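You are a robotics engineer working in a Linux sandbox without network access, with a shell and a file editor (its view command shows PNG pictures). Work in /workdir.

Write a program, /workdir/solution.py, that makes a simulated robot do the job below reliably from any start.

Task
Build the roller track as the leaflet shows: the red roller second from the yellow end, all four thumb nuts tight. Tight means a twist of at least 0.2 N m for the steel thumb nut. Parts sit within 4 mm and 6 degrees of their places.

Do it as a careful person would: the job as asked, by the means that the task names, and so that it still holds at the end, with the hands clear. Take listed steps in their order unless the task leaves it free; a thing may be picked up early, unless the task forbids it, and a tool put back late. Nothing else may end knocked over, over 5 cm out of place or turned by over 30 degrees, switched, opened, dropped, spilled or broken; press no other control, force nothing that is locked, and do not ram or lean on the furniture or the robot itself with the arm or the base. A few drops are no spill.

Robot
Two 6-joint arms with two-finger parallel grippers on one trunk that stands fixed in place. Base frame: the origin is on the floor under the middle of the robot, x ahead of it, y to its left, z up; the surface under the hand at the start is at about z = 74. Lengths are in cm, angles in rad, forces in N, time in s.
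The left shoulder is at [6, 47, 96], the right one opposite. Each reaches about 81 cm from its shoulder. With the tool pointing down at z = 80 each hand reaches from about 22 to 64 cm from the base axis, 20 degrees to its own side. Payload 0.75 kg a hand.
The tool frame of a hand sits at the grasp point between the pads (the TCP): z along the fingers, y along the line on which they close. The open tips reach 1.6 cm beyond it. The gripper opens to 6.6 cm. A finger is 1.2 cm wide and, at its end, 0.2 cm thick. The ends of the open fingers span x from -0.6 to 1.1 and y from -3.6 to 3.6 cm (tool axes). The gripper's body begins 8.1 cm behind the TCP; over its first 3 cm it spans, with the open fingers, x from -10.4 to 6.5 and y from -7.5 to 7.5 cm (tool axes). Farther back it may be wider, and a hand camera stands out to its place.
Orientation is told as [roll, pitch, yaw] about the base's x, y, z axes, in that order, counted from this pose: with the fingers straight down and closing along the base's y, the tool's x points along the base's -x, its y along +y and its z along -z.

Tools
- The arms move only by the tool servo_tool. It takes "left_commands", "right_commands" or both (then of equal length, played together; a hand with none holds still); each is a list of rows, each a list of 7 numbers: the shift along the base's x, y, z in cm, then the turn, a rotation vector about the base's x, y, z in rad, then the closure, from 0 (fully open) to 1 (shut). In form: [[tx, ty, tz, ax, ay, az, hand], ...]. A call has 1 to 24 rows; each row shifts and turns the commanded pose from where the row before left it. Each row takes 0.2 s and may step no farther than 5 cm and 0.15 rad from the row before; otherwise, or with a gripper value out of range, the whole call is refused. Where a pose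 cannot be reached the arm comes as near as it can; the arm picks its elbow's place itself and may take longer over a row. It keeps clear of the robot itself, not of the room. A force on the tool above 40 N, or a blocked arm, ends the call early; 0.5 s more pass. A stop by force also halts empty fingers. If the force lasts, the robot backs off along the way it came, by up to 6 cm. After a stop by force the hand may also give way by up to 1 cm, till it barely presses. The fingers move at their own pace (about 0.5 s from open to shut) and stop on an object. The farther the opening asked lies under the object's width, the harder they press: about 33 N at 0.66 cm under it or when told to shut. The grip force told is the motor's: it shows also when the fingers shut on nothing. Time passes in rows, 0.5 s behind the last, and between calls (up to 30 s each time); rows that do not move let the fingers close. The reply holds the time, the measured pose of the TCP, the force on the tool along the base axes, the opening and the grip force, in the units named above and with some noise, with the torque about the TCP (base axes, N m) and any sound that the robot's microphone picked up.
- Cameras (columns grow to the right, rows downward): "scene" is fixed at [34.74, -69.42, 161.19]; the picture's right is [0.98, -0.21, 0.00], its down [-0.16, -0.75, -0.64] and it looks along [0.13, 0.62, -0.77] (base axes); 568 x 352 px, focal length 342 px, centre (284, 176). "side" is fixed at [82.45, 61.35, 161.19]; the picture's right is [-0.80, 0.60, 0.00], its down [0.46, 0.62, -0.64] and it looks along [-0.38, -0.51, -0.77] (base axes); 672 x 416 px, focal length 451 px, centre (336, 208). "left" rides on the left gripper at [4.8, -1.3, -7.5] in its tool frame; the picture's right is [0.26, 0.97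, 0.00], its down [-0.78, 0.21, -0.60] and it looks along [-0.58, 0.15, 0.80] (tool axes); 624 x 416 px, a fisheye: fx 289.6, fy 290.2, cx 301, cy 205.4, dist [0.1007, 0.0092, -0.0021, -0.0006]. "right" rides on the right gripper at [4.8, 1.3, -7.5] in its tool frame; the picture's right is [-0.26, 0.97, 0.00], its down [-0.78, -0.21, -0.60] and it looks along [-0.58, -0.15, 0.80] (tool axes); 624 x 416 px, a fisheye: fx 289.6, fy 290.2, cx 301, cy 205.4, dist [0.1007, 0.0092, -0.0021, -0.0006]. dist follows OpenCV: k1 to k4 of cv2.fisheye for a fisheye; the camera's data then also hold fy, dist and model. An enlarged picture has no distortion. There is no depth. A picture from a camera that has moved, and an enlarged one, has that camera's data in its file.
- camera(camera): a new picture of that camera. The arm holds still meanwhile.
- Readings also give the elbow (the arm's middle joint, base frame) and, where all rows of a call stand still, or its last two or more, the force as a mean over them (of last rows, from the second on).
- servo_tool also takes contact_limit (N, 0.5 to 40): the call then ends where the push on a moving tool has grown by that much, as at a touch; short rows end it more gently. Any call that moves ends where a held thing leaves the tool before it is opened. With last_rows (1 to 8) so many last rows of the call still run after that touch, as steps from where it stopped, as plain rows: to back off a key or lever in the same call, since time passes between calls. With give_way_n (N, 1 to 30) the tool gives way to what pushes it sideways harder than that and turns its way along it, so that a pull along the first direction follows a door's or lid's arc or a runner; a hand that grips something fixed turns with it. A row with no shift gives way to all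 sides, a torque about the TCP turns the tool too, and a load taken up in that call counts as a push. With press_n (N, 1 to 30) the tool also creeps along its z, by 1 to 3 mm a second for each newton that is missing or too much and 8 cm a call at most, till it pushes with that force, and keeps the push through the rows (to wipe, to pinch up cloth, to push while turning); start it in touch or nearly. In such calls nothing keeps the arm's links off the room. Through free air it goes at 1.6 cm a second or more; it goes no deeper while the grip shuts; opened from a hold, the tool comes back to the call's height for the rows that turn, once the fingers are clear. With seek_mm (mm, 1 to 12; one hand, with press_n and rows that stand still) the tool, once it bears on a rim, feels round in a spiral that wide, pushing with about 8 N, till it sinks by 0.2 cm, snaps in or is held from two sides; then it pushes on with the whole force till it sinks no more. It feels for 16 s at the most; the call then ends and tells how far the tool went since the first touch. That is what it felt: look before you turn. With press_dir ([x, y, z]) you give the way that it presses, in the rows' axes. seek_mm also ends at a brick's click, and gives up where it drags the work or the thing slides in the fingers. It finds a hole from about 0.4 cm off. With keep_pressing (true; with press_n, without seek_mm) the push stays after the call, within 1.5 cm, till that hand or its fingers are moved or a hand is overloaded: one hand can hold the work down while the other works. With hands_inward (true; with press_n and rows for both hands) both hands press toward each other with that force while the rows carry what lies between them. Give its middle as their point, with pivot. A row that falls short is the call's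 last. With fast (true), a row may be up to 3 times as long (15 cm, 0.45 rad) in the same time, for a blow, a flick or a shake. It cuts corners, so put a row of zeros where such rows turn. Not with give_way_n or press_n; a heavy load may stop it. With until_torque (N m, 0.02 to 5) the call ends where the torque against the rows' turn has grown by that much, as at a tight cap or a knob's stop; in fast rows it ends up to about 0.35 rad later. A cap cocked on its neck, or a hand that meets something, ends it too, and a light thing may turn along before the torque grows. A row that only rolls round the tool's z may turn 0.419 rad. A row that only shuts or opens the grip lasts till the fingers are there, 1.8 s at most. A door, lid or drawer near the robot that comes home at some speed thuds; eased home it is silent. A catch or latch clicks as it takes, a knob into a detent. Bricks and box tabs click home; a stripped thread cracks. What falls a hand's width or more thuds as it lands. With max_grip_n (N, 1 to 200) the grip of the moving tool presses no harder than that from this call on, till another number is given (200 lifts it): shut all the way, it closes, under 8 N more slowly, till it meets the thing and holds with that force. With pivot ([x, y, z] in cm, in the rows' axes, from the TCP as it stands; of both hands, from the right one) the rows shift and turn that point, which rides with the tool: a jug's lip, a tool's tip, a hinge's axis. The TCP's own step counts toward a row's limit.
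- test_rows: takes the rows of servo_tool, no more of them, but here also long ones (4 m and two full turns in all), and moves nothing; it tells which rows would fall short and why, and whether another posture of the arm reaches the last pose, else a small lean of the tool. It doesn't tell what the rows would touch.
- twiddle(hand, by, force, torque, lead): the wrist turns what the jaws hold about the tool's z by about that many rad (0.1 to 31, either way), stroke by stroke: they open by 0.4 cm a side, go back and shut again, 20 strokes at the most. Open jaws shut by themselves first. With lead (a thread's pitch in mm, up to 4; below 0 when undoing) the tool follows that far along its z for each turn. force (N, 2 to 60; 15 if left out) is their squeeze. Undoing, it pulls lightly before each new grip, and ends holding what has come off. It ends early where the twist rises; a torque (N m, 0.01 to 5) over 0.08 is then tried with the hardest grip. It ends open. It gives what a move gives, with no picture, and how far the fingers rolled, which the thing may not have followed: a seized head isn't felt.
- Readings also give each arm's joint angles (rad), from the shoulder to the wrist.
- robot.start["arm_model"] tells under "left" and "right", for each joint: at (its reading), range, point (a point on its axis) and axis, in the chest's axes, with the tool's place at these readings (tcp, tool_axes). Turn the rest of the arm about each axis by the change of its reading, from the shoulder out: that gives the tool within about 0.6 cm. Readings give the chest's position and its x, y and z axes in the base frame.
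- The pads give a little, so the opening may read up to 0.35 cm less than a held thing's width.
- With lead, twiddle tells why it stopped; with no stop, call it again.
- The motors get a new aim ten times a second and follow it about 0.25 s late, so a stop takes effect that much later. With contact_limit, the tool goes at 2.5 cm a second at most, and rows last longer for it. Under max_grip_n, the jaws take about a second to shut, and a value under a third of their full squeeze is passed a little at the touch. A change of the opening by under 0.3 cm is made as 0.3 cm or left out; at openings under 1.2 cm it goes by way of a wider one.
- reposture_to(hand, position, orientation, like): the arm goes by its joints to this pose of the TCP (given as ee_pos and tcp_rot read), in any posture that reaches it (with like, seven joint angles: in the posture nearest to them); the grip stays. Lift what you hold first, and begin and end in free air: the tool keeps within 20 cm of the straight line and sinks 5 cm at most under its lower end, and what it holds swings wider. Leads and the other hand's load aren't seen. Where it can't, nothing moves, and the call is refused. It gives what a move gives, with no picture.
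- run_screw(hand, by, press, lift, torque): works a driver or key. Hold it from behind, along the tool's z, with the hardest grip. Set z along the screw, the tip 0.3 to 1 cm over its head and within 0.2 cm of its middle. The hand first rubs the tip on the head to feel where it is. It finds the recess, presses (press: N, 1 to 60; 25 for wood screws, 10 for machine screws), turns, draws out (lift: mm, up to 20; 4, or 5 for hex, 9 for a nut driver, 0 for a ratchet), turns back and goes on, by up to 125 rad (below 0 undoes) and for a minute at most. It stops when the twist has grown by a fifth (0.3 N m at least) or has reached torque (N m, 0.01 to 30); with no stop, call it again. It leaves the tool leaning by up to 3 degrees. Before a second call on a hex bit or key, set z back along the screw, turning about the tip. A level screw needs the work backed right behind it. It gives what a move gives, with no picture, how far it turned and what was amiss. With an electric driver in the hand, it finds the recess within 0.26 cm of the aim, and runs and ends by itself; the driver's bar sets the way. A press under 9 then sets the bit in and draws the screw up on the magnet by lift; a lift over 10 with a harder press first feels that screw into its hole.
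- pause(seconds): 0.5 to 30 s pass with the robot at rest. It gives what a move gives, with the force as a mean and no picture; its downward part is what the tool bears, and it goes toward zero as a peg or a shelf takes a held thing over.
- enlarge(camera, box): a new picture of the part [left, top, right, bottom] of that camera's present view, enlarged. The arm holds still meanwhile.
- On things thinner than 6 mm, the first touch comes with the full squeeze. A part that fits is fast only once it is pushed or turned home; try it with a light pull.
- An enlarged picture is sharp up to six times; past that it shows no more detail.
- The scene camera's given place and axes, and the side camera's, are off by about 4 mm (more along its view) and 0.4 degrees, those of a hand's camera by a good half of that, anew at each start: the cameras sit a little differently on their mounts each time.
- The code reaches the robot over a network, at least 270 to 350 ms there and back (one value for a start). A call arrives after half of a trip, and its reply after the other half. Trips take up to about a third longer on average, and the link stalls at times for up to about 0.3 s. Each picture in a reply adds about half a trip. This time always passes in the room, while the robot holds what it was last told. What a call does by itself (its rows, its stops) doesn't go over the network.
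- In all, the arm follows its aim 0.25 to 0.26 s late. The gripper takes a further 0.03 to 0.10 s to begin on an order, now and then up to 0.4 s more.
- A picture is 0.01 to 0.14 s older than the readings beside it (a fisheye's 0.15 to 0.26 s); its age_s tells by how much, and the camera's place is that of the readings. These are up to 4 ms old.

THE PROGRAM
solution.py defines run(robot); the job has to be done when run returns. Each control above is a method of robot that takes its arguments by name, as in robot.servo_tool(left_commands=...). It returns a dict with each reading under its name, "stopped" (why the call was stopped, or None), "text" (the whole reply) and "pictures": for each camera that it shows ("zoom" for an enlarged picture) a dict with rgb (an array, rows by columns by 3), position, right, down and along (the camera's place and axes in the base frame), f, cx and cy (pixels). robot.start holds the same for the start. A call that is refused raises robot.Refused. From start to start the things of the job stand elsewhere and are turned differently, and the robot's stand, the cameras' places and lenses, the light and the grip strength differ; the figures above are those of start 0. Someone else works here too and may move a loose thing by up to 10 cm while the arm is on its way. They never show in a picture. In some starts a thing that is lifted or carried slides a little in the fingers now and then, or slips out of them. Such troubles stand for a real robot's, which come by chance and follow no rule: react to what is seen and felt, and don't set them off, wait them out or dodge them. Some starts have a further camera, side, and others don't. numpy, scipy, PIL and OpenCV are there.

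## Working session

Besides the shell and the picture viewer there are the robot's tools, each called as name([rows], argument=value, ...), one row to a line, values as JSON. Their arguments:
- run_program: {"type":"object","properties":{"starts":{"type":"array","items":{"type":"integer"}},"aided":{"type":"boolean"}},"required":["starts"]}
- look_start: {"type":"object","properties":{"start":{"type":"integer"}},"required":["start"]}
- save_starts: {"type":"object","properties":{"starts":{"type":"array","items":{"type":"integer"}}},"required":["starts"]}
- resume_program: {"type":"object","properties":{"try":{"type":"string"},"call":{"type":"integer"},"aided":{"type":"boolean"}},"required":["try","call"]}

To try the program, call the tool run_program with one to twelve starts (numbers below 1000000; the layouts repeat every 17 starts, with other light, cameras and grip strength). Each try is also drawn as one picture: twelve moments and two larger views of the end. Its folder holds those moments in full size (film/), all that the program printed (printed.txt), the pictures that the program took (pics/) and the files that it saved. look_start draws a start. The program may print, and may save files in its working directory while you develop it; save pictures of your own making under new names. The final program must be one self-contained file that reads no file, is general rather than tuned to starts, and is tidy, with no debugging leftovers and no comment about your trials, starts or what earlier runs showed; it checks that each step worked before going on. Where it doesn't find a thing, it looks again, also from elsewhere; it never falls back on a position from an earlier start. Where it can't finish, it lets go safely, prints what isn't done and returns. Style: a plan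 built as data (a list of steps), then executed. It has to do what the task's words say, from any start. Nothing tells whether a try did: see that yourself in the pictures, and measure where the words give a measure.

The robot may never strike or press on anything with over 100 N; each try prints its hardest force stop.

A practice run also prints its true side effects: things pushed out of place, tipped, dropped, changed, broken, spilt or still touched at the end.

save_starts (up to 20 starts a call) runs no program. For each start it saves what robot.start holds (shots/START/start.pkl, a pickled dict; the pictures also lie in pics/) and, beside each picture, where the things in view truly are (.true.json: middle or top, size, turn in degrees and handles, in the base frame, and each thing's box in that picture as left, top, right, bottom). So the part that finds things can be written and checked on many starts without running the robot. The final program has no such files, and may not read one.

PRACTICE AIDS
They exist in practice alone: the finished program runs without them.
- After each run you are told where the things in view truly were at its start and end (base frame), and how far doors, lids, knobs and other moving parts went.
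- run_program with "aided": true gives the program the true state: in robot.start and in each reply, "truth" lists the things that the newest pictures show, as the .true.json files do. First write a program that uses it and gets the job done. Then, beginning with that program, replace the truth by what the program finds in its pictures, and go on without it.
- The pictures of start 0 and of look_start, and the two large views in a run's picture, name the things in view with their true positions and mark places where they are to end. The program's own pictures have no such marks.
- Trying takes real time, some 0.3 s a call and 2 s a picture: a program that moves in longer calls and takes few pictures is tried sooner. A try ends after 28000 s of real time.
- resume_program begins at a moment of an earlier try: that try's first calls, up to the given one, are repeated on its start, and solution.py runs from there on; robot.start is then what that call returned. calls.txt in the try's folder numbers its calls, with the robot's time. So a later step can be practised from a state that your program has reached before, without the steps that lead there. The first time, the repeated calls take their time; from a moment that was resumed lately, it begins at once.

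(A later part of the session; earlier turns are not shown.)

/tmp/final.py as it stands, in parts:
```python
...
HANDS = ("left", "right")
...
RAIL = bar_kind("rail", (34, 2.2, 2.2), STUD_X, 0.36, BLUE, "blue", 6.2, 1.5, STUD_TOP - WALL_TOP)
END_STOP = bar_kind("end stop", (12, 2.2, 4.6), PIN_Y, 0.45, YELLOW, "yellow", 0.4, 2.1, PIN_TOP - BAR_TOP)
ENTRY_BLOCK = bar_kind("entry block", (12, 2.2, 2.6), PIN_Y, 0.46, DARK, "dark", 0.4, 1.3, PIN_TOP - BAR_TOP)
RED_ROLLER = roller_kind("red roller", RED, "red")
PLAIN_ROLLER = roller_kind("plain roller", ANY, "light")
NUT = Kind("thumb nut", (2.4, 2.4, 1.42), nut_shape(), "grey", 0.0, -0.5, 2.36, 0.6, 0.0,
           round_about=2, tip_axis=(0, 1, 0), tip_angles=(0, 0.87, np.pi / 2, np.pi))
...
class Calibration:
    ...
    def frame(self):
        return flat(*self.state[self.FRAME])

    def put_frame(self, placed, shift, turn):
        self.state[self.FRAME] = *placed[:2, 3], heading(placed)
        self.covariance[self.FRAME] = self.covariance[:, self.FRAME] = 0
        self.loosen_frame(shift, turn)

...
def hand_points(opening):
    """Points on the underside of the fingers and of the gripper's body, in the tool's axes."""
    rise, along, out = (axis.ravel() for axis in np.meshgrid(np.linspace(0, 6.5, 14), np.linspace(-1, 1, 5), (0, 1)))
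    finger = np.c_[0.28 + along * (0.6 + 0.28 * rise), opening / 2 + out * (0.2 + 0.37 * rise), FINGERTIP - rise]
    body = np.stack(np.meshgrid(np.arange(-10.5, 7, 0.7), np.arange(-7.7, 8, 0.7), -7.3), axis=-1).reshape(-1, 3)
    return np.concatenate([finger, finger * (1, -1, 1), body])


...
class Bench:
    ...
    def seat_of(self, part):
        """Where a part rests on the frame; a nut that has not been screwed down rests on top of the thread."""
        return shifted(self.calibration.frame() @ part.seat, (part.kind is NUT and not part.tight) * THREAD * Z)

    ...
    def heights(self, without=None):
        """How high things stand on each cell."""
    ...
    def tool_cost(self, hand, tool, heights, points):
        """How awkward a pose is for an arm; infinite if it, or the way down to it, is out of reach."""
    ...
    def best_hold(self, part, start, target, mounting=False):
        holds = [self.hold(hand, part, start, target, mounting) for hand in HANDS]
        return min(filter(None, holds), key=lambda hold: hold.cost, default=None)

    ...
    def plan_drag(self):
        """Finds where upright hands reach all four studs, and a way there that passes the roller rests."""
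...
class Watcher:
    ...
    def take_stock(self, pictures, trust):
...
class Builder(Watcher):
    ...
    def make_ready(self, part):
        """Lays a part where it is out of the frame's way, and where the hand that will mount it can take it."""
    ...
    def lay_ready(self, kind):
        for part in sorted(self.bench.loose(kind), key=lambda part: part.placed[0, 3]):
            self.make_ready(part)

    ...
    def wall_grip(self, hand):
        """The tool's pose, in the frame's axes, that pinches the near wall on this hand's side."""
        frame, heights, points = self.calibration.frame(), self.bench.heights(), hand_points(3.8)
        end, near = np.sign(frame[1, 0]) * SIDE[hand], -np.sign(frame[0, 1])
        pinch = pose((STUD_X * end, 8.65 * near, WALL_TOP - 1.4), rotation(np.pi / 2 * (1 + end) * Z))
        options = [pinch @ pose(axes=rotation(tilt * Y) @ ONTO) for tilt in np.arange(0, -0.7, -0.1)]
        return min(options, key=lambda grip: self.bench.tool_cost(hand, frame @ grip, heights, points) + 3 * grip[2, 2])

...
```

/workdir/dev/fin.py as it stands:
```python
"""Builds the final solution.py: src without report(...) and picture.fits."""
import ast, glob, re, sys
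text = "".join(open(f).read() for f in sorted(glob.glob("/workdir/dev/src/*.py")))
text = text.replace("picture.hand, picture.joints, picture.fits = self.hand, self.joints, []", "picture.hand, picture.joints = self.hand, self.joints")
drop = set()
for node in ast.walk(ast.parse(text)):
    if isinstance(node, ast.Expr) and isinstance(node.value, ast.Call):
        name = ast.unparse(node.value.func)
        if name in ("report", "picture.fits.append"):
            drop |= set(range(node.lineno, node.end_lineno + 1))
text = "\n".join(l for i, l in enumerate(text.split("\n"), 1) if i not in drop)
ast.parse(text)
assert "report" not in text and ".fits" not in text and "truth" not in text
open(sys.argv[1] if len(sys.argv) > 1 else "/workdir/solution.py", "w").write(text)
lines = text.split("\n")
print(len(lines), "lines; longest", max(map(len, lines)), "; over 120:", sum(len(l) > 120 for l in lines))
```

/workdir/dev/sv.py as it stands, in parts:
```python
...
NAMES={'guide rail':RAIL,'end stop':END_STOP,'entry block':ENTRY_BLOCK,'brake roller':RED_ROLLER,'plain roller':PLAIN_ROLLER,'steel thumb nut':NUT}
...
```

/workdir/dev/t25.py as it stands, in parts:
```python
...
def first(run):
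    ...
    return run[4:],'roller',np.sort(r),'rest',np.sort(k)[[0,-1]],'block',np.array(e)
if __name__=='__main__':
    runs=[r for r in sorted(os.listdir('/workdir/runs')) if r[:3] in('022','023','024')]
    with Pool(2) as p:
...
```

```bash
cd /workdir/dev; cat > z17.py <<'E'
from t25 import *
def one(run):
    b,P,T=first(run); ld.report=lambda *a:None
    b.follow_leads=lambda p,l:print("LEADS",run,p.kind.name); b.take_stock(P); B=b.bench; bad=[]; log=[]
    for p in B.parts:
        cs=[t['centre'] for t in T if sv.NAMES.get(t['name']) is p.kind]
        e=np.nan if p.placed is None or not cs else np.linalg.norm(np.array(cs)-p.placed[:3,3],axis=1).min()
        if not e<1.0: bad.append((p.kind.name,round(float(e),1)))
    def tr(part,target):
        h=B.best_hold(part,part.placed,target); log.append('%s%.1f'%(part.kind.name[0],h.cost)); part.placed=target
    b.transfer=tr
    try:
        B.plan_drag()
        for k in (RAIL, END_STOP, ENTRY_BLOCK, NUT, RED_ROLLER, PLAIN_ROLLER): b.lay_ready(k)
        wg=[B.tool_cost(h,b.calibration.frame()@b.wall_grip(h),B.heights(),hand_points(3.8)) for h in HANDS]; log.append('| wall %.1f %.1f |'%tuple(wg))
        b.calibration.put_frame(B.way[-1],.1,.01); B.lane[:]=0
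        for p in B.parts:
            b.make_ready(p); log.append('M%.1f'%B.best_hold(p,p.placed,B.seat_of(p),True).cost); p.mounted=True
    except Trouble as t: log.append('TROUBLE '+str(t))
    return run,bad,' '.join(log)
if __name__=='__main__':
    runs=[r for r in sorted(os.listdir('/workdir/runs')) if r[:3] in('022','023')][:17]
    with Pool(2) as p:
        for r in p.imap(one,runs): print(*r,flush=True)
E
time timeout 560 python z17.py; python fin.py /tmp/final.py; python -m pyflakes /tmp/final.py 2>&1 | head
```

```text
022_start404 [] r0.0 r0.0 e0.1 e0.0 t0.0 t0.0 t1.8 | wall 0.2 0.3 | M0.2 M0.0 M0.1 M0.1 M0.0 M0.0 M0.1 M0.5 M0.1 M0.2 M0.2 M0.0 M0.0 M0.0
022_start405 [] r0.0 r1.1 e0.1 e0.0 t0.0 t0.0 t0.0 t0.0 | wall 0.2 0.3 | M0.3 M0.1 M0.1 M0.2 M0.0 M0.0 M0.1 M0.4 M0.1 M0.3 M0.0 M0.0 M0.0 M0.0
022_start406 [] r0.0 r0.0 e0.1 e0.1 t0.1 t0.0 t0.0 t0.0 | wall 0.3 0.3 | M0.2 M0.0 M0.1 M0.1 M0.1 M0.0 M0.1 M0.1 M0.1 M0.1 M0.0 M0.0 M0.0 M0.0
022_start407 [] r0.0 r0.0 e0.2 e0.0 t0.1 t0.0 t0.1 t0.1 | wall 0.3 0.2 | M0.2 M0.1 M0.1 M0.1 M0.0 M0.0 M0.0 M0.6 M0.1 M0.1 M0.0 M0.2 M0.5 M0.3
022_start408 [('red roller', 1.1)] r0.0 r0.0 e0.0 e0.0 t0.0 t0.0 t0.0 t0.0 | wall 0.3 0.2 | M0.3 M0.0 M0.0 M0.1 M0.1 M0.0 M0.0 M0.0 M0.1 M0.1 M0.0 M0.0 M0.5 M0.1
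022_start409 [] r0.0 r0.0 e0.1 e0.0 t0.1 t0.0 t0.0 t0.0 | wall 0.3 0.2 | M0.3 M0.0 M0.0 M0.1 M0.1 M0.0 M0.0 M0.1 M0.1 M0.1 M0.0 M0.0 M0.0 M0.2
022_start410 [] r0.1 r1.1 e0.2 e0.1 t0.1 t0.0 t0.1 | wall 0.2 0.3 | M0.1 M0.1 M0.1 M0.1 M0.0 M0.0 M0.1 M0.7 M0.1 M0.3 M0.2 M0.3 M0.0 M0.0
022_start411 [] r0.0 r0.0 e0.3 e0.1 t0.0 t0.1 t0.0 t0.1 | wall 0.2 0.3 | M0.1 M0.0 M0.1 M0.1 M0.1 M0.1 M0.1 M0.1 M0.1 M0.1 M0.0 M0.6 M0.3 M0.1
022_start412 [] r0.1 r0.3 e0.1 e0.0 t0.0 t0.0 t0.0 t0.1 | wall 0.2 0.3 | M0.3 M0.1 M0.2 M0.5 M0.0 M0.0 M0.0 M0.1 M0.1 M0.5 M0.1 M0.0 M0.0 M0.0
022_start413 [] r0.0 r0.0 e0.0 e0.0 t0.0 t0.0 t0.0 t0.0 r0.1 | wall 0.3 0.2 | M0.3 M0.1 M0.1 M0.1 M0.0 M0.1 M0.0 M0.1 M0.1 M0.2 M0.0 M0.0 M0.5 M0.1
022_start414 [('red roller', 1.0), ('plain roller', 1.2), ('plain roller', 1.4), ('entry block', 1.1)] r0.0 r0.0 e0.1 e0.0 t0.1 t0.0 t0.0 t0.0 | wall 0.3 0.2 | M0.3 M0.0 M0.0 M0.0 M0.1 M0.0 M0.1 M0.3 M0.1 M0.3 M0.0 M0.0 M0.0 M0.2
022_start415 [] r0.0 r0.6 e0.2 e0.0 t0.5 t0.1 t0.0 | wall 0.2 0.3 | M0.1 M0.0 M0.1 M0.1 M0.0 M0.0 M0.0 M0.8 M0.1 M0.1 M0.2 M0.0 M0.1 M0.3
023_start416 [] r0.0 r0.0 e0.1 e0.0 t0.1 t0.0 t0.0 t0.1 | wall 0.2 0.3 | M0.1 M0.0 M0.1 M0.1 M0.1 M0.0 M0.1 M0.6 M0.1 M0.1 M0.2 M0.0 M0.0 M0.0
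023_start417 [('red roller', 1.2), ('plain roller', 1.0), ('plain roller', 1.1), ('plain roller', 1.2), ('plain roller', 1.2), ('end stop', 1.1), ('entry block', 1.1)] r0.0 r0.0 e0.1 e0.1 t0.1 t0.0 t0.0 t0.0 | wall 0.2 0.3 | M0.2 M0.0 M0.1 M0.1 M0.1 M0.1 M0.1 M0.1 M0.1 M0.1 M0.0 M0.0 M0.2 M0.7
023_start418 [] r0.0 r0.6 e0.1 e0.1 t0.3 t0.0 | wall 0.3 0.3 | M0.3 M0.0 M0.1 M0.1 M0.1 M0.0 M0.1 M0.1 M0.1 M0.1 M0.6 M0.0 M0.3 M0.7
023_start419 [] r0.4 r0.6 e0.1 e0.0 t0.0 t0.0 t0.0 t0.0 | wall 0.2 0.2 | M0.3 M0.0 M0.1 M0.3 M0.0 M0.1 M0.0 M0.1 M0.1 M0.3 M0.0 M0.0 M0.1 M0.0
023_start420 [] r0.0 r0.0 e0.1 e0.0 t0.2 t0.0 t0.1 t0.1 | wall 0.2 0.3 | M0.2 M0.0 M0.1 M0.1 M0.1 M0.0 M0.0 M0.1 M0.1 M0.1 M0.1 M0.0 M0.1 M0.0
2276 lines; longest 120 ; over 120: 0
python3.13: No module named pyflakes
real	4m13.476s
user	7m54.057s
sys	0m3.706s
```

```bash
cd /workdir/dev; python fin.py; cp ../solution.py old/final3.py; python - <<'E'
import ast,builtins,re
t=open('/workdir/solution.py').read(); T=ast.parse(t)
names={n.id for n in ast.walk(T) if isinstance(n,ast.Name) and isinstance(n.ctx,ast.Store)}|{n.name for n in ast.walk(T) if isinstance(n,(ast.FunctionDef,ast.ClassDef))}|{a.arg for n in ast.walk(T) if isinstance(n,ast.arguments) for a in n.args+n.kwonlyargs+[x for x in (n.vararg,n.kwarg) if x]}|{(a.asname or a.name) for n in ast.walk(T) if isinstance(n,(ast.Import,ast.ImportFrom)) for a in n.names}|{n.name for n in ast.walk(T) if isinstance(n,ast.ExceptHandler)}|set(dir(builtins))
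print('undefined',{n.id for n in ast.walk(T) if isinstance(n,ast.Name)}-names)
print('unused',[n for n in names-set(dir(builtins)) if n and len(re.findall(r'\b'+n+r'\b',t))==1])
E
diff old/final2.py old/final3.py | grep '^>' | head -150
```

```text
2276 lines; longest 120 ; over 120: 0
undefined set()
unused []
> from scipy.signal import fftconvolve
>     lies: tuple         # the ways in which it comes to lie when it tips over
>     def righted(self, lie):
>         """The way to lay the tipped part down that brings it nearer to upright."""
>         if lie == ON_SIDE:
>             return ON_END if self is END_STOP else (0.57, 0, 0)
>         return 0, max(lie[1] - 1.35, 0), 0
> 
>         placed, grips, upended = self.tipped(0, 0, 0, lie), [], ON_END in (lie, self.righted(lie))
>     return Kind(name, size, shape, colour, offset, size[2] / 2 - bite, 2.13, entry, hole_x, (ON_SIDE,))
>     return Kind(name, (16.8, 3, 3), shape, colour, 3.0, -0.6, 2.87, 1.0, 8.0, (), round_about=0)
>            ((0, 0.87, 0), (0, np.pi / 2, 0), FLIPPED), round_about=2)
> FINE_PLACES = np.dstack(np.meshgrid(*[np.arange(2 * count) * CELL / 2 for count in GRID], indexing="ij")) + CORNER
> CELL_PLACES = FINE_PLACES[::2, ::2].copy()
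>     """Points on the fingers, and on the underside and the sides of the gripper's body, in the tool's axes."""
>     rim = body[np.any((body == body.min(axis=0)) | (body == body.max(axis=0)), axis=1, where=(True, True, False))]
>     return np.concatenate([finger, finger * (1, -1, 1), body, *(rim[::2] - back * Z for back in (1.5, 3, 4.5, 6))])
> 
> 
> def crowding(tool):
>     """By how much the wrist and its motor come too near to the edge of the plate that carries the arms."""
>     x, _, z = carry(tool, np.array([(-0.8, 0, -10.5), (-9.1, 0, -12.9)])).T
>     return max(0.0, *((9.3, 4.5) - np.hypot(np.maximum(x - 16.8, 0), np.maximum(np.abs(z - 82.5) - 1, 0))))
>         self.shunned = []       # the tool's poses in which a step has failed more than once
>     def share_out(self, kind):
>         """Gives the leftmost loose part of a kind to the leftmost free seat, and so on."""
>         parts = [part for part in self.loose(kind) if part.placed is not None]
>         parts.sort(key=lambda part: self.seat_of(part)[1, 3])
>         for part, placed in zip(parts, sorted((part.placed for part in parts), key=lambda placed: placed[1, 3])):
>             part.placed = placed
> 
>         stretch = max(0.0, 0.75 - joints[:, 2].min())
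>         bend = max(0.0, joints[:, 4].max() - 1.75, (0.65 - joints[:, 4].min()) / 5)
>         shunned = any(np.all(np.abs(tool - other) < (0.3, 0.3, 0.3, 3.5)) for other in self.shunned)
>         return 2 * stretch + 15 * bend + 0.05 * joints[0, 5] ** 2 + 3 * overlap + 2 * crowding(tool) + 1.5 * shunned
>         symmetry = 2 if kind is not NUT else 12 if np.sin(lie[1]) < 0.15 else 1
>             turned, turning, turned_room = options(hand, laid(spots, kind.righted(lie)))
>             astray = self.frame_is_near() and not self.hold(hand, part, self.target(part), self.target(part), True)
>             holds.append(Hold(costs[best] + 2.5 * astray, hand, takes[best[1]], leaves[best]))
>         areas = (("left",), 57, True), (("right",), 57, True), (HANDS, 58, True), (HANDS, 58, False), (HANDS, 66, False)
>         spots = [spot for area in areas for spot in self.spots(part, *area)]
>         if part.kind is NUT and now == np.inf:
>             spots += [shifted(self.seat_of(rail), (RAIL.size[2] + NUT.size[2]) / 2 * Z)
>                       for rail in self.parts if rail.kind is RAIL and rail.mounted]
>         for spot in spots:
>             first = self.best_hold(part, part.placed, spot)
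>             if first:
>                 relay = taking_cost(spot)
>                 onward = min(self.ready_cost(part, spot), 2.0 + relay if relay < now - 1.0 else np.inf)
>                 options.append((first.cost + onward, spot))
>     def sight(self, places, height):
>         """The pixels of places at a height, and how steeply they are seen from above: 0 where they are not."""
>         points = carry(inverse(self.camera), np.dstack([places, np.full(places.shape[:2], height)]))
>         pixels = self.picture.project(points)
>         return pixels, self.picture.shows(pixels) * (self.camera[2, 3] - height) / np.linalg.norm(points, axis=-1)
> 
>             pixels, steepness = self.sight(CELL_PLACES, height)
>             self.layouts = {height: (rows, columns, np.float32(steepness ** 10))}
>     def edges(self, height):
>         """The edges at a height, on half cells, as complex numbers with twice their angle; and their weights."""
>         pixels, steepness = self.sight(FINE_PLACES, height)
>         smooth = cv2.GaussianBlur(np.log(self.picture.sample(pixels) + 12), (0, 0), 0.7)
>         edges = np.mean((cv2.Sobel(smooth, -1, 0, 1) + 1j * cv2.Sobel(smooth, -1, 1, 0)) ** 2, axis=2)
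>         return np.array([edges / (np.abs(edges) + 0.025) * steepness ** 4, steepness ** 4])
> 
>     def roundness(self, height):
>         """For each cell at a height, how well the edges near it close round it, as those of a nut do."""
>         edges, weights = sum(view.edges(height) for view in self.views)
>         offsets = np.arange(-12, 13) * CELL / 2
>         spokes = offsets[:, None] + 1j * offsets
>         disc = (np.abs(spokes) > 0.2) & (np.abs(spokes) < 1.4)
>         bent, straight = (fftconvolve(edges / (weights + 0.05), pattern / disc.sum(), "same")[::2, ::2]
>                           for pattern in (disc * np.exp(-2j * np.angle(spokes)), disc))
>         return np.float32(2.2 * bent.real - 1.1 * np.abs(straight))
> 
>         self.misses = []        # the places where a close look has found nothing
>         """The ways in which a part may lie near its place: each with a pose, and that pose's covariance.
> 
>         A nut on a roller rest or on the track may lie askew in any way, which is given as None.
>         """
>         for lie in (UPRIGHT, *kind.lies):
>         by_rest = cell_values(distances(self.bench.ground > TABLE), part.placed[:3, 3]) < 2
>         level = max(part.placed[2, 3], TABLE + 1.7 * by_rest)
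>         if kind is NUT and level > TABLE + 1.4:
>             for tilt, yaw in itertools.product((0.5, 1.57, 2.64), np.arange(8) * np.pi / 4):
>                 yield None, flat(*part.placed[:2, 3], yaw, level) @ pose(axes=rotation(tilt * Y)), spread(0.5, 0.25)
>             holes = sorted(self.holes_shown(picture, kind, fit.placed) for picture, fit in zip(pictures, fits))
>             qualities = sorted(fit.quality for fit in fits)
>             if kind is NUT:     # the frame may hide it wholly from one side, and a glint may look like its hole
>                 holes, qualities = [np.mean(holes[2:])], qualities[1:]
>             doubt = 0.4 * (placed[2, 2] > 0.75) * (1 - holes[-1]) + 0.1 * (lie is None)
>             scored.append((np.mean(qualities) - doubt, lie, placed))
>         twin = any(other.kind is kind and misplacement(kind, placed, self.bench.place_of(other))[0] < 1.4
>                    for other in self.bench.lying(part))
>         if twin or quality < (0.43 if kind is NUT else 0.58):
>         if lie is None:
>             lie, yaw = (0, np.arccos(placed[2, 2]), 0), np.arctan2(placed[1, 2], placed[0, 2])
>             part.placed = pose(placed[:3, 3], rotation(yaw * Z) @ rotation(lie))
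>         else:
>             yaw = heading(placed @ inverse(pose(axes=rotation(lie))))
>             part.placed = kind.tipped(*placed[:2, 3], yaw, lie) if kind is NUT else kind.upright(placed)
>         """Gives each loose part of a kind a place where one is seen.
>         parts = self.bench.loose(kind)
>         for part, placed in zip(parts, places):
>     def leads_by_roundness(self, pictures):
>         """The places, with their scores, where the round edges of a nut show: on the table, the rollers or a rail."""
>         overview, frame = self.overview(pictures, []), self.calibration.frame()
>         table, (rollers, rails) = np.uint8(distances(self.bench.table == 0) > 1), np.zeros((2, *GRID), np.uint8)
>         paint(table, footprint(frame, 2 * FRAME_LENGTH + 1.5, 2 * FRAME_OUTER + 1.5), 0)
>         paint(rollers, footprint(frame, 2 * BAR_X - 4, 2 * FRAME_INNER - 1.5), 1)
>         for y in (-STUD_Y, STUD_Y):
>             paint(rails, footprint(frame @ pose(y * Y), 2 * STUD_X - 5, RAIL.size[1]), 1)
>         levels = (0.0, table | rollers, 12), (AXLE_HEIGHT, rollers, 3), (RAIL_TOP, rails, 1)
>         return [lead for rise, free, count in levels
>                 for lead in best_places(NUT, overview.roundness(TABLE + rise + 1.3), np.zeros(GRID), free, count, rise)]
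> 
>             score, guess = lead
>             return score + 0.3 * any(np.linalg.norm(guess[:2, 3] - place) < 12 for place in self.doubts) \
>                 - 0.25 * sum(np.linalg.norm(guess[:3, 3] - place) < 2 for place in self.misses)
>                 self.misses.append(guess[:3, 3])
>             more = self.leads_by_roundness(pictures) if part.kind is NUT else self.leads_on_frame(part.kind, pictures)
>             self.follow_leads(part, leads[part.kind] + more)
>         for kind in LEAFLET:
>             bench.share_out(kind)
>         failures[failed] += 1
>         if failures[failed] > 1:
>             builder.bench.shunned += [arm.tool for arm in builder.rig.arms.values()]
```

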